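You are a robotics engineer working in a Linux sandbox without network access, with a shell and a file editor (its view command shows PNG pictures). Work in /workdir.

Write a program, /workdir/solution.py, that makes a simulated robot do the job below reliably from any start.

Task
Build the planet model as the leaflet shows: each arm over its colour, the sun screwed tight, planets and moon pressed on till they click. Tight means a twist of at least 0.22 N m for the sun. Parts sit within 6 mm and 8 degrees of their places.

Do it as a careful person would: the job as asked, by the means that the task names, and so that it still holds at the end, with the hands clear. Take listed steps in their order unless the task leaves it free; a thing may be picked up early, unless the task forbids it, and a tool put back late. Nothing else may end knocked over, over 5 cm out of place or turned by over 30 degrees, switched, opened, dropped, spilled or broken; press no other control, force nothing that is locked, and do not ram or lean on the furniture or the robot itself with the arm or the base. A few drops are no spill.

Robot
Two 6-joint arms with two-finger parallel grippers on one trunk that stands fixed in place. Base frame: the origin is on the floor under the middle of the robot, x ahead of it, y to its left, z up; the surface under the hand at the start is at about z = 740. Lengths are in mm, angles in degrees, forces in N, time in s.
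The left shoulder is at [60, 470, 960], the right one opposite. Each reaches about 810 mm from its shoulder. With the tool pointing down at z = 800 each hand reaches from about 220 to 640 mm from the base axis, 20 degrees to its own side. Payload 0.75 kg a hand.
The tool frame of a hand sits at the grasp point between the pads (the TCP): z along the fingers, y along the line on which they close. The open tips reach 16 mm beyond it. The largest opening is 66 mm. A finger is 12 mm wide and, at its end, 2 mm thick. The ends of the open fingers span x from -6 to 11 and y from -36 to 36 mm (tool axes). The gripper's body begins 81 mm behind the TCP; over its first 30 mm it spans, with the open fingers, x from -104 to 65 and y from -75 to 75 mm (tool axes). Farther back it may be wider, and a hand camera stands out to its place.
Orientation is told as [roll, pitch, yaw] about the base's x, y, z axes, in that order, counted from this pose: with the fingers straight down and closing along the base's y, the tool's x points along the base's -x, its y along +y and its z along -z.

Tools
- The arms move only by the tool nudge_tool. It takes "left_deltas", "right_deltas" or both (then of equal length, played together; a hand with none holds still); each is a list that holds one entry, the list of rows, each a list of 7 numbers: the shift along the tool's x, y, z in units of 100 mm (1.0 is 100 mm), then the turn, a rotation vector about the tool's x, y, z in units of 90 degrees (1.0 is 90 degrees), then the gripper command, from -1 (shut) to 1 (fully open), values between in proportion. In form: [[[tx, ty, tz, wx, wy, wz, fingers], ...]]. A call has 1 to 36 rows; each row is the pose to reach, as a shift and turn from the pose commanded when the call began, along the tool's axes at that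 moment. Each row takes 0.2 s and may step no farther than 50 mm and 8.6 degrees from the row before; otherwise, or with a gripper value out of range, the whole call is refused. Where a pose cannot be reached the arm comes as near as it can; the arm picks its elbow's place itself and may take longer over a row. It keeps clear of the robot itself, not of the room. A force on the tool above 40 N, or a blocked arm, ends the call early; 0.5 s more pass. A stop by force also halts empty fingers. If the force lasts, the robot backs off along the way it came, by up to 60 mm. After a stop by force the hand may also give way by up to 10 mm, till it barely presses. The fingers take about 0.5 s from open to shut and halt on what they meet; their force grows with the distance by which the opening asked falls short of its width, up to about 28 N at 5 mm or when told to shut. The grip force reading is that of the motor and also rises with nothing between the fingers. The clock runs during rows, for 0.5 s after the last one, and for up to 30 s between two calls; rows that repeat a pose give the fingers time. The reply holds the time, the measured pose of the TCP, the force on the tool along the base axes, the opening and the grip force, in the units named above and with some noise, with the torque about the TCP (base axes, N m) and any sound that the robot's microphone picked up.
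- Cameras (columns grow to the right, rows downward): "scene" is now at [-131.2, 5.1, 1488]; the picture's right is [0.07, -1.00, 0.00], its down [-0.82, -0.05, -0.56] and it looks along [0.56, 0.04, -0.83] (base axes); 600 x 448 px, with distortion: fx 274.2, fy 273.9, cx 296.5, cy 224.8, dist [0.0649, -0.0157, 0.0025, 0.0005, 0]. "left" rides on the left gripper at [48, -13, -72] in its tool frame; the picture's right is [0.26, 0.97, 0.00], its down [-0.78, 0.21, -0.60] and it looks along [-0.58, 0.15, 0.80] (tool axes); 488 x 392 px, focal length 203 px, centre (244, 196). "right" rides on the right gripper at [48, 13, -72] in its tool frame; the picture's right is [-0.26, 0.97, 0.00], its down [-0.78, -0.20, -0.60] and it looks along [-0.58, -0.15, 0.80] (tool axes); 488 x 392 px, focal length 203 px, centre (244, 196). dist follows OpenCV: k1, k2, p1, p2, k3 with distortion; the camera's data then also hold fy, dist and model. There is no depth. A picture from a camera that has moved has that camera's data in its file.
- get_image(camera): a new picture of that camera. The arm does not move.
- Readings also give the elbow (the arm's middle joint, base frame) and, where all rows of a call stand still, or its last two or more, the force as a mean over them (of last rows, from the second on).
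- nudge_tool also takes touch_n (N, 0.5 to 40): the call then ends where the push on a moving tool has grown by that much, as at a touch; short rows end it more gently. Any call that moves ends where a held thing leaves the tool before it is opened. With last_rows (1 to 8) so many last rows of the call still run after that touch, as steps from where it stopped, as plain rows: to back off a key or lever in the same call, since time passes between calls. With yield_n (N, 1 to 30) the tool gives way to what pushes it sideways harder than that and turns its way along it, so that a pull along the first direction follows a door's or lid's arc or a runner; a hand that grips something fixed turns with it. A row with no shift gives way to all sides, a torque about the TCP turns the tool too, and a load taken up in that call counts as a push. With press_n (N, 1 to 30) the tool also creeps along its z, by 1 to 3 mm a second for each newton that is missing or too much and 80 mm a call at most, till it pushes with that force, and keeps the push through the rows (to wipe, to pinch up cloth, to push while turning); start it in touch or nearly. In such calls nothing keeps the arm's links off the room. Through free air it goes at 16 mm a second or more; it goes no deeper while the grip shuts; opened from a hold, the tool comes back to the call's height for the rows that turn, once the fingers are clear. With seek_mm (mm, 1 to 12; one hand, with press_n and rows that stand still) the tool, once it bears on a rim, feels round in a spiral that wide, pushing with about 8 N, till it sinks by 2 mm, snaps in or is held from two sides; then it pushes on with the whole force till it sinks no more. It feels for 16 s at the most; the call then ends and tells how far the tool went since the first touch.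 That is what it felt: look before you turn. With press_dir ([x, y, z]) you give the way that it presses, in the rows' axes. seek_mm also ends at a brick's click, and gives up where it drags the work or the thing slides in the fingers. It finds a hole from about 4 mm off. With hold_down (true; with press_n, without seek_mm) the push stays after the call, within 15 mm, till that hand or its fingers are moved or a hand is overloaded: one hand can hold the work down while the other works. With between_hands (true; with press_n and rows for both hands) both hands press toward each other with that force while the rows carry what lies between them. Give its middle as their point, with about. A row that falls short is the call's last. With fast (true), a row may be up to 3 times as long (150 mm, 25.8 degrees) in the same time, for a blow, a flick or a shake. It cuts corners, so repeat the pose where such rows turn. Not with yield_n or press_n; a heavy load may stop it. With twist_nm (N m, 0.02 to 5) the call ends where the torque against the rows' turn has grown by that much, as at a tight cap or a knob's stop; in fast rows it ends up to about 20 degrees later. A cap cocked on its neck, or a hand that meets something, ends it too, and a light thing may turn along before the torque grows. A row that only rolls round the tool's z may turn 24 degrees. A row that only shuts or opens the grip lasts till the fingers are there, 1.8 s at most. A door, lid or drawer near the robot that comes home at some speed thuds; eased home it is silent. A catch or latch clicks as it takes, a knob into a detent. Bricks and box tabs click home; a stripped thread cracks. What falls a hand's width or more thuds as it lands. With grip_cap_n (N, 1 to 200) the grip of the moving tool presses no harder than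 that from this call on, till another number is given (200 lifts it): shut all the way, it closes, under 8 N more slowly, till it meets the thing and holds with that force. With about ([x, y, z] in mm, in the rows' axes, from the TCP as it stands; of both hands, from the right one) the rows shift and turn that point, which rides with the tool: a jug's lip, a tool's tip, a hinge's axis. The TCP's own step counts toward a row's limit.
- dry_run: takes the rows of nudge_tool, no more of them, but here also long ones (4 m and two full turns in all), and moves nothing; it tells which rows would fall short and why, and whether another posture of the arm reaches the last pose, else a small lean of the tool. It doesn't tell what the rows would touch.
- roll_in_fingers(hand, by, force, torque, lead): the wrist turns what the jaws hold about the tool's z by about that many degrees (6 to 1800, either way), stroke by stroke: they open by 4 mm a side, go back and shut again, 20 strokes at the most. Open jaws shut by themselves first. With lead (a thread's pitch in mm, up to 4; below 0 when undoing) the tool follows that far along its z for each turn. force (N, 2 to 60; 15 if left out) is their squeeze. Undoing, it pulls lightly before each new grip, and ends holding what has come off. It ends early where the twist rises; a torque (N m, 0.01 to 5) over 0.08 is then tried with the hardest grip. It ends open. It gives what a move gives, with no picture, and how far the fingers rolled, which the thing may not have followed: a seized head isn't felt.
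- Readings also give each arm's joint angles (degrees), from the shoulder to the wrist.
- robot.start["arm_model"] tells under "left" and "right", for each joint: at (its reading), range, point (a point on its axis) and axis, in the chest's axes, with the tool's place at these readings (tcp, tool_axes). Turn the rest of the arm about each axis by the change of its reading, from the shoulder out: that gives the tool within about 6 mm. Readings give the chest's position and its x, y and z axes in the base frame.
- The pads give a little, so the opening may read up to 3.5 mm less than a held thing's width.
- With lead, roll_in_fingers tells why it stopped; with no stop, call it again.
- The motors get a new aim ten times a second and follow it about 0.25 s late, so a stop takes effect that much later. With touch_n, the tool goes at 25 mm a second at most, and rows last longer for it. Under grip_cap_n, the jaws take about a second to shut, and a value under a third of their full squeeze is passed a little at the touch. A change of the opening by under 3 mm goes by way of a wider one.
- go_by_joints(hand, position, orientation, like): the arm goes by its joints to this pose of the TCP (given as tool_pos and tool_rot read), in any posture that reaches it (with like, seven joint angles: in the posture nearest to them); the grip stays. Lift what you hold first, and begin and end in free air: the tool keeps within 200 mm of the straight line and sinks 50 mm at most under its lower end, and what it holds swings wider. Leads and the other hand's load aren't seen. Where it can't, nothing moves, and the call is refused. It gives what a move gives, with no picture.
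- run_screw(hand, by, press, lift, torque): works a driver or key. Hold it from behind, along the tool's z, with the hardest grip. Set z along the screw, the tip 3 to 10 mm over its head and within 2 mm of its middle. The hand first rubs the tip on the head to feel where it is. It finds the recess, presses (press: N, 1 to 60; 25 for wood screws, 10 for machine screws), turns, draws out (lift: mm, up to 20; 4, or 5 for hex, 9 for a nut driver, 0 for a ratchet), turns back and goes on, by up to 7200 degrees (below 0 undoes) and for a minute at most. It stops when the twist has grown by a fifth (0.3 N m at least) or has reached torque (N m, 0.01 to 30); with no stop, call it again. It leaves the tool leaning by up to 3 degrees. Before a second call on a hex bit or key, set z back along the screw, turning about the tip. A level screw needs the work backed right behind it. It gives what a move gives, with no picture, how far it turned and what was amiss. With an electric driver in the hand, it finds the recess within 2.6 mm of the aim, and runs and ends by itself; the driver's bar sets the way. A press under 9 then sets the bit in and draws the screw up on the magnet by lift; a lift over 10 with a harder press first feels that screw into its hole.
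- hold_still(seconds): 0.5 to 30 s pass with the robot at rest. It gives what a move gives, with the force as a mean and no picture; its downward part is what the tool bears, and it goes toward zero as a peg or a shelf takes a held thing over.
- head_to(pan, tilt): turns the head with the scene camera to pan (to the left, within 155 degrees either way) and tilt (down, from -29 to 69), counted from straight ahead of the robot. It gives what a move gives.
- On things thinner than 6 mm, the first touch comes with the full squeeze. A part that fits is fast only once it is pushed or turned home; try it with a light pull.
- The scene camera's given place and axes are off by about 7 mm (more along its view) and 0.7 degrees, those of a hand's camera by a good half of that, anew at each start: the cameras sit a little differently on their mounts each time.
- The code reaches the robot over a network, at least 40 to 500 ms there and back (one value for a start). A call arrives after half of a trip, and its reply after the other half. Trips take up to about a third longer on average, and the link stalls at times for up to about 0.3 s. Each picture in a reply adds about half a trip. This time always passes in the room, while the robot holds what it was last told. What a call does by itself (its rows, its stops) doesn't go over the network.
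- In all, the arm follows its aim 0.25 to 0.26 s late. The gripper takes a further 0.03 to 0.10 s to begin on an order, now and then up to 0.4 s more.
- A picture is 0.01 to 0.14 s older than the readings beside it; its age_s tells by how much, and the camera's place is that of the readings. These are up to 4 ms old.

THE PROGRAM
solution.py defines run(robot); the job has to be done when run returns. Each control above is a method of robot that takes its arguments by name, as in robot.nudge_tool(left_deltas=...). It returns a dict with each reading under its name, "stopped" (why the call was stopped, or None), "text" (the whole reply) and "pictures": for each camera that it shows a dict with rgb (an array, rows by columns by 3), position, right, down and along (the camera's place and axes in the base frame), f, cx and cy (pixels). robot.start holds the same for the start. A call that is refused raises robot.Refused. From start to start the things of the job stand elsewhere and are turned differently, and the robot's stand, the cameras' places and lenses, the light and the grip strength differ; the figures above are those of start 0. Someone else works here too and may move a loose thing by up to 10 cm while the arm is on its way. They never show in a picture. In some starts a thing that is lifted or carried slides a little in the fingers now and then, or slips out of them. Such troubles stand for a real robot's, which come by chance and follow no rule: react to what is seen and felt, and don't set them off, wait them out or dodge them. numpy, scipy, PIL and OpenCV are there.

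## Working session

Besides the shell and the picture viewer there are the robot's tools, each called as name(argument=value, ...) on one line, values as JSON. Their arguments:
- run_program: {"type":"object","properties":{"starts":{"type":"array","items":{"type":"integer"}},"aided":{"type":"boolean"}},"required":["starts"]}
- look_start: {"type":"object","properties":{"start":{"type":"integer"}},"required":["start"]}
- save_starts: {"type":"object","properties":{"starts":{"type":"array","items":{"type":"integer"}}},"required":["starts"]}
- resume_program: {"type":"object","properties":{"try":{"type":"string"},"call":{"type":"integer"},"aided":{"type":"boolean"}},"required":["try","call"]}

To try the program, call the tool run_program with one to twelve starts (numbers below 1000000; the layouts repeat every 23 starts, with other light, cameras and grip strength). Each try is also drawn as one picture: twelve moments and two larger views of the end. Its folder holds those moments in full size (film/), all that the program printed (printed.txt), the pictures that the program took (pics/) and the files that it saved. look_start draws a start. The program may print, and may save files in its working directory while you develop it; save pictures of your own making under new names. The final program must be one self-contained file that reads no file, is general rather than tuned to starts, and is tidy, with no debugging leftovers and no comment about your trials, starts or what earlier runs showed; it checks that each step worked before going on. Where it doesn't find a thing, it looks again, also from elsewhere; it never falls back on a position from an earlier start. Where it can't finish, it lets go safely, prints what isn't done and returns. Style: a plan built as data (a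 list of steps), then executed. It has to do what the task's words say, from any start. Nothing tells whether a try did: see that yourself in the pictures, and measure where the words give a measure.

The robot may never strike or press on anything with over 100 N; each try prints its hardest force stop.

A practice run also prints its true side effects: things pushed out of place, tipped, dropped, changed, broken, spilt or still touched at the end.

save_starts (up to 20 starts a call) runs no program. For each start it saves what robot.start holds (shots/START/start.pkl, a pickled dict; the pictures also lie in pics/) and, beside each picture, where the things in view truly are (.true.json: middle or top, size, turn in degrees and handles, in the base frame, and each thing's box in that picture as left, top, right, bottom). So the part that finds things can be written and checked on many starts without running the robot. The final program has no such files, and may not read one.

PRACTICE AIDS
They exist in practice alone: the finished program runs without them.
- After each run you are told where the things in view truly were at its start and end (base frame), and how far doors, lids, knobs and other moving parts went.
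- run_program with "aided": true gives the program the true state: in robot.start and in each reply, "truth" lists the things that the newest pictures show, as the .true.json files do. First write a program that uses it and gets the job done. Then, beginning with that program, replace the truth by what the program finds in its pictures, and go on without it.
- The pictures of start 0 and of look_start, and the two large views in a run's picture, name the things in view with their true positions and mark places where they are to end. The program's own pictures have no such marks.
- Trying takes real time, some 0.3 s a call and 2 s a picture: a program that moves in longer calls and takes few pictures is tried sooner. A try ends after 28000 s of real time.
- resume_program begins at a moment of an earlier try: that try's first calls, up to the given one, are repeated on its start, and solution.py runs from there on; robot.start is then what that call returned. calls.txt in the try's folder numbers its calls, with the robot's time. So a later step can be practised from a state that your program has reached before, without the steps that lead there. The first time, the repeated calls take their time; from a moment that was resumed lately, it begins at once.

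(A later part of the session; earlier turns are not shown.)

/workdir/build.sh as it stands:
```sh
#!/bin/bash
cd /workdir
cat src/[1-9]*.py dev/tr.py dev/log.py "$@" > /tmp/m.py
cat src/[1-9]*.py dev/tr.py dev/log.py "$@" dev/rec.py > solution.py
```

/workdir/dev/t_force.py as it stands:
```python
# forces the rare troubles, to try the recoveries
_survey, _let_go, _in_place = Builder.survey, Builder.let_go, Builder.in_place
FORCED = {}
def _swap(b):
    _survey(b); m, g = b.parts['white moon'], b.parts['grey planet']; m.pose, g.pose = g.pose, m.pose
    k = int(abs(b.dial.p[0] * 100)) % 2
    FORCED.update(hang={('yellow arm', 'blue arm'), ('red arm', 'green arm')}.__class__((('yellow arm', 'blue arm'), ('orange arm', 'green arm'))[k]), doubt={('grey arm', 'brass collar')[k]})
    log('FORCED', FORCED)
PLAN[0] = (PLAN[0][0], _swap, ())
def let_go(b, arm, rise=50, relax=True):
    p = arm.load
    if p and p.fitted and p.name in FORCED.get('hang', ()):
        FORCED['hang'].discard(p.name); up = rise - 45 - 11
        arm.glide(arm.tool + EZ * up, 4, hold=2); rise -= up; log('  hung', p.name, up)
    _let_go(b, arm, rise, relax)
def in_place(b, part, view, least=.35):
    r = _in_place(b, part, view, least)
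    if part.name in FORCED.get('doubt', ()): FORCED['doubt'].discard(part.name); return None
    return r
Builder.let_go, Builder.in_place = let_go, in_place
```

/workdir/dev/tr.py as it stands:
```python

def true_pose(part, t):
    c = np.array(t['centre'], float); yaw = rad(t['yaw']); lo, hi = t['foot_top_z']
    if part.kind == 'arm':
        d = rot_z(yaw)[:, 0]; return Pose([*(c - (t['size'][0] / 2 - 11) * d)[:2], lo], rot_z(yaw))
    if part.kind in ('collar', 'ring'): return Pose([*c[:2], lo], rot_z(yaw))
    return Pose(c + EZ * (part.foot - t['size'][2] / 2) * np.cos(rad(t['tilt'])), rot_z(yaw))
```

```bash
cd /workdir && cat src/70_shop.py src/80_build.py src/90_plan.py
```

```text
# ----------------------------------------------------------- the work place

PARKED = {'left': rad([10, -25, 115, 0, 85, 0]), 'right': rad([-10, -25, 115, 0, 85, 0])}
SURVEY = ((660, 70), (660, 260), (660, 450), (480, 480), (480, 280), (300, 480), (300, 280), (320, 60))
DECK = (box((0, 183), (-800, 800), (838,)), box((0, 168), (350, 800), (1000,)), box((0, 168), (-800, -350), (1000,)))
GOOD_FIT = .45


class Workshop:
    """What is known of the table, and the moves and looks that keep it so."""

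    def __init__(self, robot):
        self.robot = robot
        self.arms = [Arm(robot, side) for side in SHOULDER]
        self.parts = make_parts()
        self.dial = None
        self.ground = self.boards = Floor()     # with and without the dial, once that stands at its site
        self.clutter = self.ground.height + 125
        self.pegs = np.zeros((0, 4))
        self.views, self.sightings, self.dial_places = [], [], []
        self.working = None
        self.missed = set()
        self.shadows = {}                       # balls where lost parts were last seen, and may be still

    # ---- moving

    def room(self, without=None):
        floor = self.ground.under(self.clutter)
        floor.lay(self.dial(rim(102, 0, 40)))
        for block in DECK:
            floor.lay(block)
        balls = [self.pegs, *self.shadows.values()]
        balls += [part.placed_balls() for part in self.parts.values() if part.pose and part is not without]
        if without is not self.dial:
            balls.append(self.dial.carry(beads(EZ * 10, EZ * (STUD_TOP - 5), 5.8)))
        return Room(floor, np.vstack(balls + [[[0, 0, 0, 1]]]))

    def travel(self, arm, goal, hold=2):
        """Takes a hand, with what it holds, over everything to a joint vector."""
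        if self.working not in (None, arm):
            self.park()
        self.working = arm
        balls = arm.load.placed_balls(arm.held) if arm.load else None
        for stop in [PARKED[arm.side]] * arm.lost + [goal]:
            legs = self.room(arm.load).route(arm, arm.q, stop, max(arm.opening, arm.width), balls)
            arm.follow(legs, hold=hold, step=30 if arm.load else 44)
            if arm.lost:
                arm.resume()
        astray = abs(arm.q - goal)[:4].max()
        arm.lost = bool(astray > rad(12) or astray > rad(2.5) and norm(arm.tool.p - arm.forward(goal).p) > 18)
        if arm.lost:
            raise Trouble(f'the {arm.side} hand did not get where it was sent')

    def park(self):
        if self.working:
            self.travel(self.working, PARKED[self.working.side], hold=0)
            self.working = None

    # ---- looking

    def vantages(self, arm, at, distances, leans, swings=(0,), rolls=(0,)):
        """Free joint vectors from which the hand's camera looks at a point."""
        room, toward = self.room(), bearing(at - arm.base.p)
        turns = [leaning(toward + swing, lean) @ rot_z(roll)
                 for lean in rad(leans) for swing in rad(swings) for roll in rad(rolls)]
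        qs = [arm.reach(Pose(at - R @ [20, 0, distance], R), True) for distance in distances for R in turns]
        return [q for q in qs if q is not None and room.clearance(arm, q, FULL_OPENING) > 25]

    def look(self, arm, q):
        if not arm.load:
            arm.opening = FULL_OPENING
        self.travel(arm, q)
        return self.review(arm.view())

    def review(self, view):
        """Notes the loose parts in whose place a view shows bare wood."""
        for part in self.parts.values():
            if part.pose and not part.fitted and part is not view.arm.load:
                spots = part.pose(part.spots)
                points = spots[view.shows(spots) & (norm(spots - view.pose.p, axis=1) < 330)]
                colours = view.colours(view.project(points)[None])[0] if len(points) else np.zeros((0, 3))
                bare = (likeness(colours, 'wood') > .2) & (likeness(colours, part.paint) < -.8)
                if bare.sum() > .4 * len(spots) and bare.mean() > .7:
                    log('missed', part.name, truth_gap(self, part))
                    self.missed.add(part)
        return view

    def find_dial(self):
        """Finds the dial with the head's camera, and the big things about it."""
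        for pan, tilt in ((0, 48), (15, 56), (-15, 56), (0, 64)):
            self.robot.head_to(pan=pan, tilt=tilt)
            scene = View(self.robot.get_image(camera='scene')['pictures']['scene'])
            dial, match = spot_dial(scene, [500, 0], 260, rad(np.arange(0, 360, 8)))
            if match > .55:
                self.dial, _ = fit_dial(scene, dial, True)
                return scene
        raise Trouble('the star dial is not to be seen')

    def sight_dial(self, arm, count, distances):
        """Looks at the dial from very different postures, as sightings for the calibration."""
        options = self.vantages(arm, self.dial.p, distances, (0, 12, 25, 40, 55), (-50, -25, 0, 25, 50),
                                range(-150, 151, 50))
        chosen = [min(options, key=lambda q: norm((q - arm.q) * JOINT_SCALE))]
        while len(chosen) < count:
            chosen.append(max(options, key=lambda q: min(norm((q - c) * [1, 1, 1, .6, 1, .5]) for c in chosen)))
        for q in sorted(chosen, key=lambda q: q[5]):
            view = self.look(arm, q)
            self.views.append(view)
            dial, _ = spot_dial(view, self.dial.p, 130, self.dial.yaw + rad(np.arange(-12, 13, 4)))
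            dial, agreeing = fit_dial(view, dial, False)
            if agreeing > 100:
                self.sightings.append((view, view.pose.inverse() @ dial, len(self.dial_places) - 1))

    def recalibrate(self):
        """Calibrates on all sightings; those of the dial's last place are dropped if they disagree."""
        places, gaps = calibrate(self.arms, self.sightings, self.dial_places)
        log('calibrated', len(gaps), np.sort(gaps)[-4:], places[-1].p, deg(places[-1].yaw))
        if (gaps > 3).sum() > 2 or gaps.max() > 15:
            self.sightings = [sighting for sighting in self.sightings if sighting[2] < len(places) - 1]
            self.dial_places = calibrate(self.arms, self.sightings, self.dial_places[:-1])[0]
            raise Trouble('the dial has moved while it was looked at')
        self.dial_places, self.dial = places, places[-1]
        for view in self.views:
            view.locate()

    def sweep(self, arm):
        """Looks over the arm's half of the table."""
        for x, y in SURVEY:
            at = np.array([x, y if arm.side == 'left' else -y, TABLE + 10])
            options = (q for lean in range(0, 61, 12) for q in self.vantages(arm, at, (160, 220, 280), (lean,)))
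            q = next(options, None)
            if q is not None:
                self.views.append(self.look(arm, q))

    def look_alikes(self, part):
        """Balls over what might pass for a part: all the dial till it stands at its site, then one arrow."""
        if self.ground(self.dial.p) < TABLE + FACE - 5:
            return [[*self.dial.p, 98]]
        paint = 'yellow' if part.paint in LOOK_ALIKE[1] else 'grey' if part.paint in LOOK_ALIKE[0] else part.paint
        arrow = self.dial @ Pose(R=rot_z(ARROWS.index(paint) * np.pi / 3))
        return arrow.carry([[0, 0, 0, 20], [45, 0, 0, 8], [60, 0, 0, 3]])

    def identify(self, wanted, views, area=WORK_AREA):
        """Finds these parts in some views; where two would share a place, the better fit has it."""
        for part in wanted:
            part.pose = None
        for batch in ([p for p in wanted if p.kind == 'arm'], [p for p in wanted if p.kind != 'arm']):
            known = [p.placed_balls()[p.balls[:, 2] < 8] for p in self.parts.values() if p.pose]
            fits = [(*examine(part, guess, views, self.ground), part) for part in batch
                    for guess in guesses(part, views, area, self.ground, np.vstack([self.look_alikes(part)] + known))]
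            for pose, merit, part in sorted(fits, key=lambda fit: -fit[1]):
                if merit > .35 and not part.pose and all(
                        norm(pose.p - other.pose.p) > .8 * (part.radius + other.radius)
                        for other in self.parts.values() if other.pose):
                    part.pose = pose
                    log('found', part.name, pose.p, deg([pose.yaw, pose.tilt]), round(merit, 2), truth_gap(self, part))

    def survey(self):
        for arm in self.arms:
            arm.follow([PARKED[arm.side]])
        scene = self.find_dial()
        self.clutter = np.maximum(self.clutter, clutter_heights(scene, self.ground, self.dial))
        self.views, self.sightings, self.dial_places, seen = [], [], [self.dial], self.dial
        for arm in self.arms:
            self.sight_dial(arm, 9, (160, 220, 280))
            self.sweep(arm)
        self.park()
        self.find_dial()
        log('dial again', self.dial.p - seen.p, deg(wrap(self.dial.yaw - seen.yaw)))
        if norm(self.dial.p - seen.p) > 8 or abs(wrap(self.dial.yaw - seen.yaw)) > rad(4):
            raise Trouble('the dial has moved while it was looked at')
        self.recalibrate()
        scene.pose = self.dial @ seen.inverse() @ scene.pose
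        boards = find_boards(self.views)
        self.ground = self.boards = board_ground(boards)
        self.pegs = np.vstack([pose.carry(pegs) for pose, (_, pegs) in zip(boards, BOARDS)])
        self.identify(list(self.parts.values()), self.views)
        self.missed.clear()
        self.clutter = clutter_heights(scene, self.ground, self.dial)
        for part in self.parts.values():
            self.trim_clutter(part)

    def trim_clutter(self, part):
        """What the head's camera took for clutter close to a part is the part itself."""
        if part.pose:
            grid = self.ground.grid[..., :2]
            away = np.min([norm(grid - ball[:2], axis=2) - ball[3] for ball in part.placed_balls()[::3]], 0)
            self.clutter = np.minimum(self.clutter, TABLE + np.maximum(away - 28, 0) ** 1.3)

    def search(self, part):
        """Looks for a part that is not where it was: round that place first, then everywhere."""
        if part.pose:
            last, self.shadows[part.name] = part.pose.p, part.placed_balls()
            arm, views = min(self.arms, key=lambda arm: norm(arm.base.p - last)), []
            for spot in [np.zeros(3), *rim(85, 0, 5)]:
                at = np.array([*(last + spot)[:2], TABLE + 10])
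                options = (q for lean in range(0, 61, 12) for q in self.vantages(arm, at, (160, 220, 280), (lean,)))
                views += [self.look(arm, q) for q in islice(options, 1)]
            self.identify([part], views, (last[0] - 220, last[0] + 220, last[1] - 220, last[1] + 220))
        if not part.pose:
            self.views = []
            for arm in self.arms:
                self.sweep(arm)
            self.identify([part], self.views)
        self.missed.discard(part)
        if not part.pose:
            raise Trouble(f'the {part.name} is not to be found')
        self.shadows.pop(part.name, None)
        self.trim_clutter(part)

    def find_missed(self):
        for part in [part for part in self.parts.values() if part in self.missed]:
            self.search(part)

    def side_view(self, arm, part, tool):
        """A view of a part from above and beside the tool pose that is to grip it."""
        room, options = self.room(), []
        points = part.pose(np.vstack([part.spots, rim(part.radius + 8, 0, 8)]))
        for shift in np.vstack([rim(55, 65, 8), rim(35, 85, 8), [[0, 0, 60]]]):
            q, preview = arm.reach(tool + shift, True), copy(arm.last_view)
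            if q is not None and room.clearance(arm, q, FULL_OPENING) > 12:
                preview.pose = (tool + shift) @ arm.mount
                rays = unit(np.array([preview.pose.p, (tool @ arm.mount).p + EZ * 25]) - part.pose.p)
                options.append((-preview.shows(points).mean() ** 2 * (.1 + norm(rays[0] - rays[1])), q))
        return [self.look(arm, cheapest(options)[1])] if options else []


# ------------------------------------------------------- handling the parts

STROKE, FREE_RUN = rad(120), rad(1400)      # half a stroke of the wrist; what the sun surely turns freely
THREAD, TIGHT = 5.5, .33                    # the sun's way down its thread; the torque to end with
TOUCH = 7.                                  # the force that shows a touch, above the joints' friction
PAD_GIVE = 1.7                              # by how much the opening reads less than a held ball's width


class Builder(Workshop):
    """The steps of the job."""

    def __init__(self, robot):
        super().__init__(robot)
        self.site = None
        self.screwed = 0            # the angle by which the sun has been turned on its thread
        self.pressed, self.doubts = set(), []

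    def plan(self, part, targets, for_fitting):
        room = self.room(part)
        plans = []
        for tight in (False, True):
            plan = plan_transfer(self.arms, room, part, targets, for_fitting, tight)
            plans.append((plan[0] + 4 * tight, *plan[1:]))
            if plan[0] < 9:
                break
        return cheapest(plans)

    def reach_down(self, arm, goal, tolerance, fix=np.zeros(3)):
        """Dips to a free pose again and again, each time aiming off by what was amiss; returns by how much."""
        for gain in (1, .7, .5, .4, .4, .4, .4):
            miss = arm.dip(goal + fix) + fix
            if arm.force[2] > TOUCH:
                miss[2] = min(miss[2], 0)
            log('   dip', miss @ leaning(bearing(np.cross(goal.R[:, 1], EZ)), 0))
            fix = fix - gain * miss
            if np.all(abs(miss @ leaning(bearing(np.cross(goal.R[:, 1], EZ)), 0)) < tolerance):
                break
        return fix

    def approach(self, arm, goal, tolerance, clear):
        """Dips to a pose, after a trial that stays clear above it."""
        return self.reach_down(arm, goal, tolerance, self.reach_down(arm, goal + EZ * clear, np.inf))

    def pick(self, part, targets, for_fitting, limit):
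        """Looks at a part from close by and takes it; returns the arm and the target for the part.

        Returns nothing if no hold serves one of the targets at a cost under the limit.
        """
        for _ in range(5):
            self.find_missed()
            if not part.pose:
                self.search(part)
            if for_fitting and part.lying and not part.banded:
                return None
            cost, *plan = self.plan(part, targets, for_fitting)
            if cost > limit:
                return None
            (arm, hold, target), before = plan, part.pose
            log('plan', part.name, arm.side, round(cost, 1), deg(arm.inverse(before @ hold.tool)).round(), deg(arm.inverse(target @ hold.tool)).round(), 'lean', round(deg(np.arccos(-hold.tool.R[2, 2]))))
            views = self.side_view(arm, part, before @ hold.tool)
            pose, merit = examine(part, before, views, self.ground, 1)
< truncated lines 291-624 >
...   def feel_in(self, arm, place, entry, probe, catch=np.inf):
        """Pecks until the held part slips on; place is its pose when it is home.

        A part that misses stops entry above its place.  A peck goes probe deeper than that,
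        and the part is on when it snaps, or sinks by more than catch.
        """
        grid = table_grid(-5, 5.1, -5, 5.1, .25, 0)
        belief, arm.snapped = np.exp(-(norm(grid, axis=2) / 1.4) ** 2 / 2), False
        fix = self.reach_down(arm, place @ arm.held.inverse() + EZ * (entry + 10), np.inf)
        for _ in range(7):
            aim = grid.reshape(-1, 3)[cv2.GaussianBlur(belief, (0, 0), 3.5).argmax()]
            top = place @ arm.held.inverse() + aim + EZ * entry
            fix = self.reach_down(arm, top + EZ * 4, (.7, .7, 1.5), fix)
            arm.lower(top.p[2] - probe, 3.5)
            for least in (-3, 1, probe / 2):
                if not arm.snapped and least < top.p[2] - arm.tool.p[2] < probe - 1:
                    arm.sink(0, 3)
                    log('     push', arm.tool.p - top.p, arm.force, arm.snapped)
            log('   peck', aim[:2], arm.tool.p - top.p, arm.force, arm.snapped, truth_held(self, arm, arm.held))
            if arm.load.kind == 'sun':
                self.check_hold(arm)
            if arm.snapped or place.p[2] + entry - (arm.tool @ arm.held).p[2] > catch:
                return
            belief *= 1 - .85 * np.exp(-(norm(grid - aim, axis=2) / 1.2) ** 4)
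            arm.glide(top + EZ * 14, 6, hold=2)
            self.check_hold(arm)
        raise Trouble(f'the {arm.load.name} does not go on')

    def in_place(self, part, view, least=.35):
        """The pose in which a view shows a fitted part, if it shows it in its place."""
        spread = {'arm': [.5, .5, 4, .3, .3, 2], 'collar': [.5, .5, 4, 0, 0, 0],
                  'ring': [1, 1, 3, 6, 6, 0]}.get(part.kind, [2, 2, 1, 0, 0, 0])
        pose, merit = refit(part, part.pose, [view], spread)
        log('  after', pose.p - part.pose.p, deg(turn_vector(pose.R @ part.pose.R.T)), round(merit, 2), truth_gap(self, part))
        return pose if merit > least and norm(pose.p - part.pose.p) < 5 else None

    def inspect(self, arm, part):
        """Makes sure by sight that a part sits in its place; if not, it counts as lost."""
        pose = self.in_place(part, arm.view())
        for swing in (-40, 0, 40):
            options = [] if pose else self.vantages(arm, part.pose.p, (90, 140, 200), (20, 35, 5, 50), (swing,))
            if options:
                view = self.look(arm, options[0])
                self.check_dial(view)
                pose = self.in_place(part, view)
        if not pose:
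            part.fitted = False
            self.missed.add(part)
            raise Trouble(f'the {part.name} is not in its place')
        return pose

    def comb(self, arm, part, seat):
        """Runs the fingertips down both sides of the post, to bring home a part that has caught on it."""
        level = part.pose(part.hole)[0, 2]
        goal, way = seat + EZ * (level - seat(FINGERTIP)[:, 2].min()), self.dial.p[2] + STUD_TOP - level
        arm.grip(14.5)
        self.approach(arm, goal + EZ * (way + 4), (1.5, .7, 2), 8)
        arm.lower(goal.p[2] + max(way - 15, 0), 3.5)
        arm.glide(goal + (arm.tool.p - goal.p) * [1, 1, 0], 5, force=-4 * EZ, hold=1)
        log('  combed', arm.tool.p - goal.p, arm.force, arm.width)
        self.let_go(arm, way + 35)

    def thread_on(self, name, level, colour=None):
        """Slides an arm or the collar down the post, to its level in the stack."""
        part, turned = self.parts[name], ARROWS.index(colour) * np.pi / 3 if colour else 0
        if part.fitted:
            self.inspect(self.working, part)
            return
        if self.astray:
            self.clear_the_way()
            self.slide_dial()
        arm, target = self.fetch(part, self.dial @ Pose(EZ * (FLANGE_TOP + HUB_HEIGHT * level), rot_z(turned)))
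        place = self.dial.inverse() @ target
        entry = POST_TOP - place.p[2]
        self.hover(arm, place, entry + 40)
        self.feel_in(arm, self.dial @ place, entry, 10, 6)
        seat = self.dial @ place @ arm.held.inverse()
        seat = seat + (arm.tool.p - seat.p) * [1, 1, 0]
        for push in (4, 9, 15):
            arm.glide(seat - EZ, 5, force=-EZ * push, hold=1)
            log('  seat', arm.tool.p - seat.p, arm.force, arm.width)
            if arm.tool.p[2] - seat.p[2] < 5:
                part.pose, part.fitted = self.dial @ place, True
                self.let_go(arm, entry + 45)
                if not self.in_place(part, arm.view(), GOOD_FIT):
                    self.comb(arm, part, seat)
                    self.inspect(arm, part)
                return
            arm.glide(arm.tool + EZ * 5, 3)
        raise Trouble(f'the {name} jams on the post')

    def upright(self, arm):
        """The tool's rotation over the post at the start of a stroke."""
        return leaning(bearing(self.dial.p - arm.base.p), 0) @ rot_z(-STROKE)

    def start_thread(self, part):
        """Sets the sun on the post's thread and keeps hold of it."""
        arm, _ = self.fetch(part, self.dial + EZ * (SUN_SEAT + part.foot))
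        place = self.dial.inverse() @ Pose(self.dial.p + EZ * (SUN_SEAT + part.foot),
                                           rot_z((Pose(R=self.upright(arm)) @ arm.held).yaw))
        self.hover(arm, place, 45)
        self.feel_in(arm, self.dial @ place, STUD_TOP - SUN_SEAT, 6, 2.2)
        part.pose, part.fitted, self.screwed = self.dial @ place, True, 0

    def stroke(self, arm, idles):
        """Turns the gripped sun by one stroke of the wrist; returns the torque beyond the idle one.

        Near the end of the thread it goes in steps, which grow shorter as it binds.
        """
        arm.send([arm.bearing_down(8)])
        start = angle = arm.q[5]
        torque = 0
        while angle < STROKE - rad(2) and torque < TIGHT:
            free = self.screwed < FREE_RUN or not idles
            angle = min(angle + rad(5 if torque > .1 else 360 if free else 18), STROKE)
            arm.roll_to(angle)
            if free:
                idles.append(arm.twist)
            torque = arm.twist - np.median(idles)
            log('     twist', round(deg(angle)), torque)
        self.screwed += angle - start
        return torque

    def screw_on(self, name):
        """Sets the sun on the post's thread and turns it, stroke by stroke, until it is tight.

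        A stroke may draw the dial along a little, so that is looked at before each new grip.
        """
        def goal():
            return Pose(part.pose.p + EZ * (TIP - 9 + max(THREAD - self.screwed / (2 * np.pi), 0)), self.upright(arm))

        part, idles, fix = self.parts[name], [], np.zeros(3)
        if not part.fitted:
            self.start_thread(part)
        arm = self.working
        for _ in range(16):
            if not arm.load:
                arm.opening = 62
                if norm(arm.tool.p - goal().p) > 20:
                    self.travel(arm, arm.inverse(goal() + EZ * 50))
                arm.follow([arm.inverse(goal() + EZ * 15)], hold=2)
                self.check_dial(arm.view())
                fix = self.reach_down(arm, goal(), (1.5, 1.5, 3), fix)
                arm.grip(0)
                arm.load, arm.held = part, arm.tool.inverse() @ part.pose
            if abs(arm.width - 2 * part.radius) > 5:
                break
            torque = self.stroke(arm, idles)
            log('  stroke', round(deg(self.screwed)), arm.twist, arm.tool.p - part.pose.p, arm.width, truth_gap(self, part))
            if torque >= TIGHT:
                self.let_go(arm, 70)
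                self.inspect(arm, part)
                return
            arm.relax()
            arm.load = None
            arm.grip(62)
        self.let_go(arm, 70)
        self.inspect(arm, part)
        raise Trouble('the sun does not get tight')

    def set_on_pin(self, part, carrier, x, height):
        """Presses a planet onto its pin till it snaps, and lets go; tells whether it has stayed snapped on."""
        arm, target = self.fetch(part, carrier.pose @ Pose([x, 0, height - STUD + part.foot]))
        place = self.dial.inverse() @ target
        views = [self.hover(arm, place, 60), self.hover(arm, place, 32)]
        top, clear = find_pin(views, carrier.pose([x, 0, height - .4]), 3 + x / 30)
        log('  pin', (top - carrier.pose([x, 0, height - .4])) @ carrier.pose.R, clear, truth_pin(self, carrier, x, top))
        place = self.dial @ place
        if clear > .2:
            place = Pose(top + EZ * (part.foot - STUD), place.R)
        self.feel_in(arm, place, STUD, STUD + 3)
        part.pose, part.fitted = place, True
        self.let_go(arm, relax=False)
        part.pose = self.inspect(arm, part)
        return arm.snapped

    def press_home(self, part, push):
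        """Presses with the shut fingertips on a planet that stands on its pin; tells whether it snaps."""
        room, options = self.room(part), []
        for arm, lean, spin in product(self.arms, rad(np.arange(0, 46, 7.5)), SPINS):
            tool = spin @ hold_at(EZ * part.radius, 0, lean, 0, 0, 0, 0, PAD_MIDDLE + 4 * bool(lean)).tool
            options.append((effort(arm, room, tool + part.pose.p, 0) + 4 * lean + (arm is not self.working), arm, tool))
        _, arm, tool = cheapest(options)
        arm.opening, arm.snapped = 0, False
        self.travel(arm, arm.inverse(tool + part.pose.p + EZ * 45))
        touch = tool + self.inspect(arm, part).p
        arm.glide(touch + EZ * 22)
        self.approach(arm, touch + EZ * 7, (.8, .8, 2), 5)
        arm.lower(touch.p[2] - 4, 3)
        for _ in range(push // 3):
            if not arm.snapped:
                arm.sink(0, 3)
                log('   press', arm.tool.p - touch.p, arm.force, arm.snapped, truth_gap(self, part))
        arm.glide(arm.tool + EZ * 12, 4)
        arm.glide(arm.tool + EZ * 36, hold=2)
        part.pose = self.inspect(arm, part)
        return arm.snapped

    def press_on(self, name, colour, pin=0):
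        part, carrier = self.parts[name], self.parts[colour + ' arm']
        if part.fitted and part in self.pressed:
            self.inspect(self.working, part)
            return
        snapped = not part.fitted and self.set_on_pin(part, carrier, *carrier.pins[pin])
        if not (snapped or any(self.press_home(part, push) for push in (9, 12, 18))):
            self.doubts.append(f'the {name} came loose again and did not click a second time')
        self.pressed.add(part)

    def lay_on(self, name, planet):
        """Lowers the ring over its planet, onto the ledge."""
        part, planet = self.parts[name], self.parts[planet]
        if part.fitted:
            self.inspect(self.working, part)
            return
        arm, target = self.fetch(part, Pose(planet.pose.p))
        place = self.dial.inverse() @ target
        views = [self.hover(arm, place, 70), self.hover(arm, place, 40)]
        pose, merit = refit(planet, planet.pose, views, [3, 3, .5, 0, 0, 0])
        log('  planet', pose.p - planet.pose.p, merit, truth_gap(self, planet, pose))
        if merit > .3:
            planet.pose = pose
        place = Pose(planet.pose.p, (self.dial @ place).R)
        seat = place @ arm.held.inverse()
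        self.approach(arm, seat + EZ * 14, (.7, .7, 2), 8)
        arm.lower(seat.p[2] + .5, 2.5)
        log('  ring', arm.tool.p - seat.p, arm.force, truth_held(self, arm, arm.held))
        part.pose, part.fitted = place, True
        self.let_go(arm, 70, relax=False)
        self.inspect(arm, part)

    # ---- when something goes wrong

    def recover(self):
        """Puts down what the working hand still holds and takes the hand clear."""
        arm = self.working
        if arm is None:
            return
        part = arm.load
        if part and not part.fitted and arm.width < 2 * part.radius - 6:
            part.pose, arm.load = Pose([*arm.tool.p[:2], TABLE + part.foot]), None
            self.missed.add(part)
        balls = arm.load.placed_balls(arm.held) if arm.load else None
        hemmed = self.room(arm.load).clearance(arm, arm.q, arm.width, balls) < 20
        if arm.load and not part.fitted:
            if hemmed:
                arm.glide(arm.tool + EZ * 100, 8, hold=2)
            self.check_hold(arm)
            self.put_down(arm)
        elif hemmed:
            self.let_go(arm)


# ------------------------------------------------------------------ the plan

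PLANETS = [('green planet', 'green'), ('grey planet', 'grey'), ('white moon', 'blue', 1), ('blue planet', 'blue'),
           ('yellow planet', 'yellow'), ('orange planet', 'orange'), ('red planet', 'red')]
# A step that finds its part already fitted checks it by sight.
PLAN = [
    ('find the dial and the parts', Builder.survey, ()),
    ("clear the dial's way", Builder.clear_the_way, ()),
    ('slide the dial within reach', Builder.slide_dial, ()),
    *((f'put on the {colour} arm', Builder.thread_on, (colour + ' arm', level, colour))
      for level, colour in enumerate(('yellow', 'orange', 'red', 'blue', 'green', 'grey'))),
    ('put on the brass collar', Builder.thread_on, ('brass collar', 6)),
    ('screw the sun tight', Builder.screw_on, ('sun',)),
    *((f'press on the {planet[0]}', Builder.press_on, planet) for planet in PLANETS),
    ('lay the ring on the yellow planet', Builder.lay_on, ('planet ring', 'yellow planet')),
    *((f'see that the {planet[0]} is still on', Builder.press_on, planet)
      for planet in PLANETS if planet[0] != 'yellow planet'),
    ('see that the ring is still on', Builder.lay_on, ('planet ring', 'yellow planet')),
    ('take the hands clear', Builder.park, ()),
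]
ATTEMPTS = 5


def attempt(builder, words, action, arguments=()):
    try:
        action(builder, *arguments)
    except Exception as trouble:
        print(f'While trying to {words}: {trouble}.')
        log('TROUBLE', trouble, 'call', builder.robot.n, '' if isinstance(trouble, Trouble) else 'EXC ' + __import__('traceback').format_exc())
        return False
    return True


def carry_out(builder, *step):
    """Tries a step until it has worked, freeing the hand in between; tells whether it has."""
    for _ in range(ATTEMPTS):
        if attempt(builder, *step):
            return True
        if not any(attempt(builder, 'free the hand', Builder.recover) for _ in range(ATTEMPTS)):
            break
    return False


def run(robot, builder=None, first=0):
    builder = builder or Builder(robot)
    for k, step in list(enumerate(PLAN))[first:]:
        if not carry_out(builder, *step):
            print('Not done: ' + '; '.join(words for words, _, _ in PLAN[k:-1]) + '.')
            carry_out(builder, *PLAN[-1])
            return
        checkpoint(builder, f'step {k}')
    print('Not sure: ' + '; '.join(builder.doubts) + '.' if builder.doubts else 'The planet model is built.')
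```

```bash
cd /workdir && sed -n 58,400p src/80_build.py
```

```text
            if cost > limit:
                return None
            (arm, hold, target), before = plan, part.pose
            log('plan', part.name, arm.side, round(cost, 1), deg(arm.inverse(before @ hold.tool)).round(), deg(arm.inverse(target @ hold.tool)).round(), 'lean', round(deg(np.arccos(-hold.tool.R[2, 2]))))
            views = self.side_view(arm, part, before @ hold.tool)
            pose, merit = examine(part, before, views, self.ground, 1)
            if merit > .3 and norm((pose.p - before.p) * [1, 1, .5]) < 9 and not self.missed - {part}:
                arm.opening = hold.opening
                self.travel(arm, arm.inverse(before @ hold.tool + EZ * 60), hold=0)
                arm.follow([arm.inverse(before @ hold.tool + EZ * 25)], hold=2, step=15)
                pose, merit = examine(part, pose, views + [self.review(arm.view())], self.ground, 1.5)
            log('  seen', pose.p - before.p, deg([pose.yaw, pose.tilt]), round(merit, 2), truth_gap(self, part, pose))
            if merit < (.28 if norm(pose.p - before.p) < 3 else GOOD_FIT):
                self.missed.add(part)
                continue
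            part.pose = pose
            self.missed.discard(part)
            if self.missed or norm(pose.p - before.p) > 8 or norm(turn_vector(pose.R @ before.R.T)) > .25:
                continue
            if self.grasp(arm, part, hold):
                return arm, target
        raise Trouble(f'the {part.name} could not be picked up')

    def grasp(self, arm, part, hold):
        """Comes down on a part, grips and lifts it; tells whether it is in the fingers."""
        goal = part.pose @ hold.tool
        self.approach(arm, goal, (2, .6, 1.5) if part.kind == 'planet' else 1.5, 11)
        if hold.deeper:
            arm.lower(goal.p[2] - hold.deeper, 2.5)
        if arm.force[2] > TOUCH and arm.tool.p[2] - goal.p[2] > 3:
            log('  blocked', arm.tool.p - goal.p, arm.force)
            tips = [[PAD_MIDDLE, side * (arm.opening / 2 + 1), TIP + 2, 2] for side in (1, -1)]
            self.pegs = np.vstack([self.pegs, arm.tool.carry(tips)])
            arm.glide(arm.tool + EZ * 50, hold=2)
            return False
        arm.load, arm.held, arm.snapped = part, arm.tool.inverse() @ part.pose, False
        arm.grip(0)
        log('  grip', arm.width, arm.held.p, (arm.tool.inverse() @ part.pose).p, arm.force)
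        if not 2 * part.radius - 4.5 < arm.width < hold.width + 2 or self.mixed_up(part, arm.width):
            self.let_go(arm)
            return False
        arm.held = arm.tool.inverse() @ part.pose
        arm.held.p[1] = 0
        arm.glide(arm.tool + EZ * 14, 4)
        arm.glide(arm.tool + EZ * 36, hold=2)
        self.check_hold(arm, 4 if part.lying else .6)
        return True

    def mixed_up(self, part, width):
        """Whether the grip shows that moon and grey planet were taken for each other; if so, swaps them."""
        moon, grey = self.parts['white moon'], self.parts['grey planet']
        gripped = grey if width + PAD_GIVE > moon.radius + grey.radius else moon
        if part not in (moon, grey) or part is gripped or gripped.fitted:
            return False
        log('  mixed up', part.name, width)
        moon.pose, grey.pose = grey.pose, moon.pose
        return True

    def check_hold(self, arm, doubt=.6):
        """Sees where the part sits in the fingers; returns the picture."""
        view, part = arm.view(), arm.load
        if arm.width < 2 * part.radius - 6:
            raise Trouble(f'the {part.name} slipped out of the fingers')
        seen, merit = fit_held(part, arm.held, view, doubt)
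        log('  held', seen.p - arm.held.p, deg(turn_vector(seen.R @ arm.held.R.T)), round(merit, 2), truth_held(self, arm, seen))
        keep(view, part, seen, arm.held)
        if merit > .3:
            arm.held = seen
        return view

    def aim(self, arm, targets):
        """The best pose among some (cost, pose) for a part as it now sits in the fingers, if any serves."""
        hold = Hold(arm.held.inverse(), arm.width, arm.width)
        cost, pose = best_target(arm, self.room(arm.load), arm.load, hold, targets)
        return pose if cost < np.inf else None

    def let_go(self, arm, rise=50, relax=True):
        """Opens the fingers as far as there is room, so that they drag nothing along, and rises."""
        room = self.room(arm.load)
        gaps = {play: np.minimum(room.hand_gaps(arm.tool, arm.width + play), 6) for play in (9, 13, 17, 22)}
        if relax:
            arm.relax()
        arm.load = None
        arm.grip(arm.width + max(play for play in gaps if np.all(gaps[play] > gaps[9] - .5)))
        log('  opened', arm.opening, gaps[9], gaps[22])
        arm.glide(arm.tool + EZ * 12, 4)
        arm.glide(arm.tool + EZ * (rise - 12), hold=2)

    # ---- making room

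    def free_spots(self, part, arm):
        """Some (cost, pose) on the bare table where a part can be put down and picked up again.

        One that cannot be stood up in one go is laid so that a slanting hand can stand it up next.
        """
        def slanting(pose):
            away, lean = bearing(-pose.R[:, 2]), min(.55 * pose.tilt, .9)
            tools = [hold_at(pose.p + EZ * 4, away + k * np.pi, lean * (-1) ** k, 0, 0, 0, 0).tool for k in (0, 1)]
            return min(12, *(effort(arm, room, tool, 2 * part.radius + 9) for tool in tools))

        room, spots, ways = self.room(part), {}, [(0, np.eye(3))]
        if part.lying and part.kind == 'arm':
            ways += [(14, R) for R in part.rests]
        elif part.lying and part.rests:
            top = part.pose.R[:, 2]
            ways += [(14, aligning(top, rot_z(bearing(top)) @ part.rests[0][:, 2]) @ part.pose.R)]
            ways += [(20, part.pose.R)] * bool(abs(top[2] - part.rests[0][2, 2]) > .2)
        if part is arm.load:
            ways += [(40, FINGERS_DOWN @ arm.held.R)]
        for p, (k, (more, R)) in product(table_grid(270, 520, -520, 521, 25).reshape(-1, 3), enumerate(ways)):
            reach = norm((p - arm.base.p)[:2])
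            for yaw in range(0, 360, 30 if more or part.kind == 'arm' else 360) if 360 < reach < 570 else ():
                pose = Pose(p - EZ * part.bottom(Pose(R=R)), rot_z(rad(yaw) + bearing(p - arm.base.p)) @ R)
                balls = part.placed_balls(pose)
                about = (balls[::2, None, :3] + rim(part.radius + 16, 0, 8)).reshape(-1, 3)
                if room.floor(about).max() == TABLE and about[:, 0].min() > 240:
                    gap = room.ball_gaps(balls)[1]
                    if gap > 22 and not self.keep_out(balls + [0, 0, 0, 12]):
                        cost = 60 / gap + abs(reach - 470) / 60 + norm(p - part.pose.p) / 250
                        spots.setdefault((k, yaw, 0 if part.kind == 'arm' else reach // 50), []).append(
                            (cost + (more and more + slanting(pose)), pose))
        return [cheapest(alike) for alike in spots.values()]

    def set_aside(self, part, home=None):
        """Puts a part down on a free spot within easy reach; tells whether there was a hold for that.

        An arm is laid so that it can be taken from there to its home.
        """
        def onward(pose):
            if not home or part.kind != 'arm':
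                return 0
            laid = replace(part, pose=pose)
            return min(plan_transfer(self.arms, room, laid, lambda _: [(0, home)], True, False)[0], 12)

        room = self.room(part)
        spots = {arm: [(cost + onward(pose), pose) for cost, pose in self.free_spots(part, arm)] for arm in self.arms}
        picked = self.pick(part, spots.get, False, 22 if self.far(part) else 99)
        if picked:
            self.put_down(*picked)
        return bool(picked)

    def far(self, part):
        return min(norm((part.pose.p - arm.base.p)[:2]) for arm in self.arms) > 710

    def rearrange(self, part, home=None):
        """Sets a part aside; failing that, a neighbour that hems it in; failing that, drags it."""
        def gap(other):
            balls = other.placed_balls()
            return (norm(balls[:, :2] - part.pose.p[:2], axis=1) - balls[:, 3]).min() - part.radius

        if not self.set_aside(part, home):
            others = [other for other in self.parts.values()
                      if other.pose and not other.fitted and other is not part and gap(other) < 40]
            if self.far(part) or not any(self.set_aside(other) for other in sorted(others, key=gap)):
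                self.draw_near(part)

    def draw_near(self, part):
        """Bears on a part with the fingertips and drags it toward the shoulder; a ball rolls under them."""
        room, options = self.room(part), []
        opening, stroke = (part.radius, 1.6 * part.radius) if part.foot else (0, 45)
        for arm, lean, angle in product(self.arms, rad(np.arange(40 * self.far(part), 62, 2)), rad([35, 25, 15])):
            inward = unit((arm.base.p - part.pose.p) * [1, 1, 0])
            if part.foot:
                point = .87 * part.radius * (EZ * np.cos(angle) - inward * np.sin(angle))
            else:
                hub = part.solids[0] @ part.pose.R.T
                point = np.r_[hub.mean(0)[:2], hub[:, 2].max()] + inward * (part.radius - 10 * angle) * (not part.lying)
            tool = hold_at(point, bearing(-inward), lean, 0, 0, 0, 0, FINGERTIP[:, 0].max()).tool
            options.append((effort(arm, room, tool + part.pose.p, opening) ** .5 - 20 * angle, arm, tool, inward))
        cost, arm, tool, inward = cheapest(options)
        if cost == np.inf:
            raise Trouble(f'the {part.name} is out of reach')
        log('drag', part.name, arm.side, cost, deg(arm.inverse(tool + part.pose.p)).round())
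        views = self.side_view(arm, part, tool + part.pose.p)
        arm.opening = opening
        self.travel(arm, arm.inverse(tool + part.pose.p + EZ * 45))
        pose, merit = examine(part, part.pose, views + [arm.view()], self.ground, 1.5)
        log('  seen', pose.p - part.pose.p, merit, truth_gap(self, part, pose))
        if merit > .3 and norm(pose.p - part.pose.p) < 6:
            touch = tool + pose.p
            self.reach_down(arm, touch + EZ * 5, (2, 2, 2))
            arm.lower(touch.p[2] - 4, 3)
            log('  touch', arm.tool.p - touch.p, arm.force)
            arm.glide(arm.tool + inward * stroke, 4, force=3 * inward - 4 * EZ, hold=1)
            log('  dragged', arm.tool.p - touch.p, arm.force, truth_gap(self, part, pose))
            arm.glide(arm.tool + EZ * 50, hold=2)
        self.search(part)

    def put_down(self, arm, target=None):
        """Sets the held part down at a target, or wherever it can if the hand does not reach that."""
        part = arm.load
        for _ in range(3):
            if not target or arm.reach(target @ arm.held.inverse()) is None:
                target = self.aim(arm, [(cost + 2 * rise, pose + EZ * rise)
                                        for cost, pose in self.free_spots(part, arm) for rise in (0, 5, 12)])
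                if not target:
                    raise Trouble(f'there is no place to put the {part.name} down')
            self.travel(arm, arm.inverse(target @ arm.held.inverse() + EZ * 50))
            self.check_hold(arm)
            goal = target @ arm.held.inverse()
            if arm.reach(goal) is not None:
                break
        arm.glide(goal + EZ * 25)
        self.approach(arm, goal + EZ * 4, (4, 4, 1.5), 8)
        rise = part.bottom(target) - TABLE
        arm.lower(goal.p[2] - rise - 2.5, 2)
        log('  down', arm.tool.p - goal.p, deg(turn_vector(arm.tool.R @ goal.R.T)), arm.force)
        part.pose = Pose([*arm.tool(arm.held.p)[:2], target.p[2] - rise], target.R)
        self.let_go(arm, relax=False)

    def in_the_way(self, balls, start, end):
        """Whether balls lie in the dial's way from start to end, or where the model will stand."""
        path = np.linspace(start[:2], end[:2], 20)
        model = [(*end[:2], 120)] + [(*end[:2] + r * rot_z(self.dial.yaw + k * np.pi / 3)[:2, 0], 35)
                                     for k, name in enumerate(ARROWS)
                                     for r in np.linspace(60, self.parts[name + ' arm'].pins[-1][0], 4)]
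        discs = np.vstack([np.c_[path, np.full(20, 112)], model])
        return (cdist(balls[:, :2], discs[:, :2]) - balls[:, 3:] - discs[:, 2]).min() < 0

    def keep_out(self, balls):
        return self.in_the_way(balls, self.dial.p, self.site)

    def choose_site(self):
        """The place in reach of both hands from above to which the dial slides with least ado."""
        floor, options = self.ground.under(self.clutter), []
        nearest = DECK[0][:, 0].max() + 22 - min(
            np.cos(self.dial.yaw + k * np.pi / 3) * self.parts[name + ' arm'].pins[-1][0]
            for k, name in enumerate(ARROWS))
        for site in table_grid(325, 380, -60, 61, 10, self.dial.p[2]).reshape(-1, 3):
            left, right = (norm((site - arm.base.p)[:2]) for arm in self.arms)
            swept = np.linspace(self.dial.p, site, 20)[2:, None] + rim(108, 0, 40)
            blocking = sum(self.in_the_way(part.placed_balls(), self.dial.p, site)
                           for part in self.parts.values() if part.pose)
            options.append((blocking + 20 * (floor(swept) > TABLE).mean() + max(nearest - site[0], 0) / 2
                            + max(left - 560, 0) / 20
                            + max(right - 550, 0) / 10 + norm(site - self.dial.p) / 500, site))
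        self.site = cheapest(options)[1]
        log('site', self.site, cheapest(options)[0])

    def clear_the_way(self):
        self.ground = self.boards
        self.choose_site()
        for _ in range(10):
            self.find_missed()
            blocking = [p for p in self.parts.values() if p.pose and self.keep_out(p.placed_balls())]
            if not blocking:
                return
            self.rearrange(min(blocking, key=lambda part: part.pose.p[0]))
        raise Trouble("parts still lie in the dial's way")

    def check_dial(self, view):
        """Brings the dial's pose up to date from a view of it; tells whether that was clear."""
        dial, count = fit_dial(view, self.dial, True)
        if count < 30:
            dial, _ = spot_dial(view, self.dial.p, 130, self.dial.yaw + rad(np.arange(-40, 41, 5)))
            dial, count = fit_dial(view, dial, True)
        log('  dial', count, dial.p - self.dial.p, deg(wrap(dial.yaw - self.dial.yaw)).round(2))
        if count >= 30:
            change = dial @ self.dial.inverse()
            for part in self.parts.values():
                if part.fitted:
                    part.pose = change @ part.pose
            self.dial = dial
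        return count >= 30

    def slide_dial(self):
        """Draws the dial by its post to the site."""
        for _ in range(5):
            way = self.site - self.dial.p
            if norm(way) < 12:
                break
            room, options, flats = self.room(self.dial), [], rad(np.arange(30, 360, 60))
            for arm, flat, lean, height in product(self.arms, flats, rad(np.arange(0, 66, 7.5)), (35, 55)):
                hold = hold_at(EZ * height, flat, lean, 12, 10, 26, 0).tool
                costs = [effort(arm, room, self.dial @ hold + way * s, 36, (0, 40, 80)) for s in np.linspace(0, 1, 11)]
                count = int(np.cumprod(np.array(costs) < 12).sum())
                if count > 1:
                    options.append((np.mean(costs[:count]) + lean - 3 * count, arm, hold, (count - 1) / 10))
            if not options:
                raise Trouble('the dial is out of reach')
            _, arm, hold, share = cheapest(options)
            log('slide', arm.side, share, deg(arm.inverse(self.dial @ hold)).round(), deg(arm.inverse(self.dial @ hold + way * share)).round())
            before = self.dial.p
            self.check_dial(self.look(arm, arm.inverse(self.dial @ hold + EZ * 85)))
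            if norm(self.dial.p - before) > 10:
                continue
            arm.opening = 36
            arm.glide(self.dial @ hold + EZ * 15)
            self.reach_down(arm, self.dial @ hold, (3, 1.5, 5))
            arm.grip(0)
            start = arm.tool
            if 6 < arm.width < 13:
                arm.glide(start + way * share, 9, force=9 * unit(way))
            self.dial = self.dial + (arm.tool.p - start.p) * [1, 1, 0]
            log('  slid', arm.width, arm.tool.p - start.p - way * share, arm.force)
            arm.relax()
            arm.grip(36)
            arm.glide(arm.tool + EZ * 85, hold=2)
            self.check_dial(arm.view())
        self.dial_places.append(self.dial)
        for arm in sorted(self.arms, key=lambda arm: arm is not self.working):
            self.sight_dial(arm, 7, (135, 180))
        self.recalibrate()
        if norm(self.site - self.dial.p) > 25:
            raise Trouble('the dial is not at its site')
        self.ground = self.boards.under(TABLE)
        self.ground.lay(self.dial(rim(100, 0, 40)))

    @property
    def astray(self):
        """Whether the dial, still bare, is away from its site."""
        return norm(self.site - self.dial.p) > 30 and not any(part.fitted for part in self.parts.values())

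    # ---- fitting

    def fetch(self, part, target):
        """Picks a part up so that it can be fitted at target, if need be by way of a free spot."""
        for limit in [3.5] * (part.kind == 'planet') + [14, 14, 14, 22, 22, 30, 30, 40]:
            picked = self.pick(part, lambda arm: [(0, target)], True, limit)
            if picked:
                return picked[0], self.aim(picked[0], [(0, target)]) or picked[1]
            self.rearrange(part, target)
        raise Trouble(f'no hold serves to fit the {part.name}')

    def hover(self, arm, place, height):
        """Brings the held part over a place on the dial; returns a picture from there."""
        def goal():
            if arm.reach(self.dial @ place @ arm.held.inverse()) is None:
                raise Trouble(f'the {arm.load.name} has slid too far in the fingers')
            return self.dial @ place @ arm.held.inverse()

        self.travel(arm, arm.inverse(goal() + EZ * height))
        view = self.check_hold(arm)
        goal()
        self.check_dial(view)
        if self.astray:
            raise Trouble('the dial has been moved')
        return view

    def feel_in(self, arm, place, entry, probe, catch=np.inf):
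        """Pecks until the held part slips on; place is its pose when it is home.

        A part that misses stops entry above its place.  A peck goes probe deeper than that,
```

```bash
cd /workdir && sed -i "s/hang={('yellow arm', 'blue arm'), ('red arm', 'green arm')}.__class__(/hang=set(/" dev/t_force.py && cat dev/t_force.py | sed -n 4,9p && ./build.sh dev/t_force.py && python3 -c "import ast;ast.parse(open('solution.py').read())" && cat dev/rec.py | head -60
```

```text
def _swap(b):
    _survey(b); m, g = b.parts['white moon'], b.parts['grey planet']; m.pose, g.pose = g.pose, m.pose
    k = int(abs(b.dial.p[0] * 100)) % 2
    FORCED.update(hang=set((('yellow arm', 'blue arm'), ('orange arm', 'green arm'))[k]), doubt={('grey arm', 'brass collar')[k]})
    log('FORCED', FORCED)
PLAN[0] = (PLAN[0][0], _swap, ())


def _pack(r):
    r = dict(r)
    if r.get('pictures'):
        r['pictures'] = {k: dict(v, rgb=cv2.imencode('.png', np.asarray(v['rgb']))[1].tobytes()) for k, v in r['pictures'].items()}
    return r
class Recorder:
    def __init__(s, robot):
        s.robot = robot; s.start = robot.start; s.Refused = robot.Refused; s.k = 0; s.f = open('rec00.pkl', 'wb'); s.n = 0; s.last = robot.start
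        pickle.dump(('start', {}, _pack(robot.start)), s.f); s.t = {}
    def __getattr__(s, name):
        def call(**kw):
            t = time.time()
            try: r = getattr(s.robot, name)(**kw)
            except s.Refused as e:
                pickle.dump((name, kw, str(e)), s.f); raise
            TRUTH.update({t['name']: t for t in r.get('truth') or []}); s.n += 1; s.last = r; s.t[name] = s.t.get(name, 0) + time.time() - t
            pickle.dump((name, kw, _pack(r)), s.f); s.f.flush()
            if s.f.tell() > 30e6: s.k += 1; s.f = open(f'rec{s.k:02}.pkl', 'wb')
            return r
        return call
_run = run
def run(robot):
    r = Recorder(robot); t = T0[0] = time.time(); LOGF[0] = open('log.txt', 'w')
    try: _run(r)
    except Exception as e:
        import traceback; traceback.print_exc(file=LOGF[0]); print('EXC', repr(e))
    finally: log('real', round(time.time() - t), {k: round(v) for k, v in r.t.items()}, 'calls', r.n)
```

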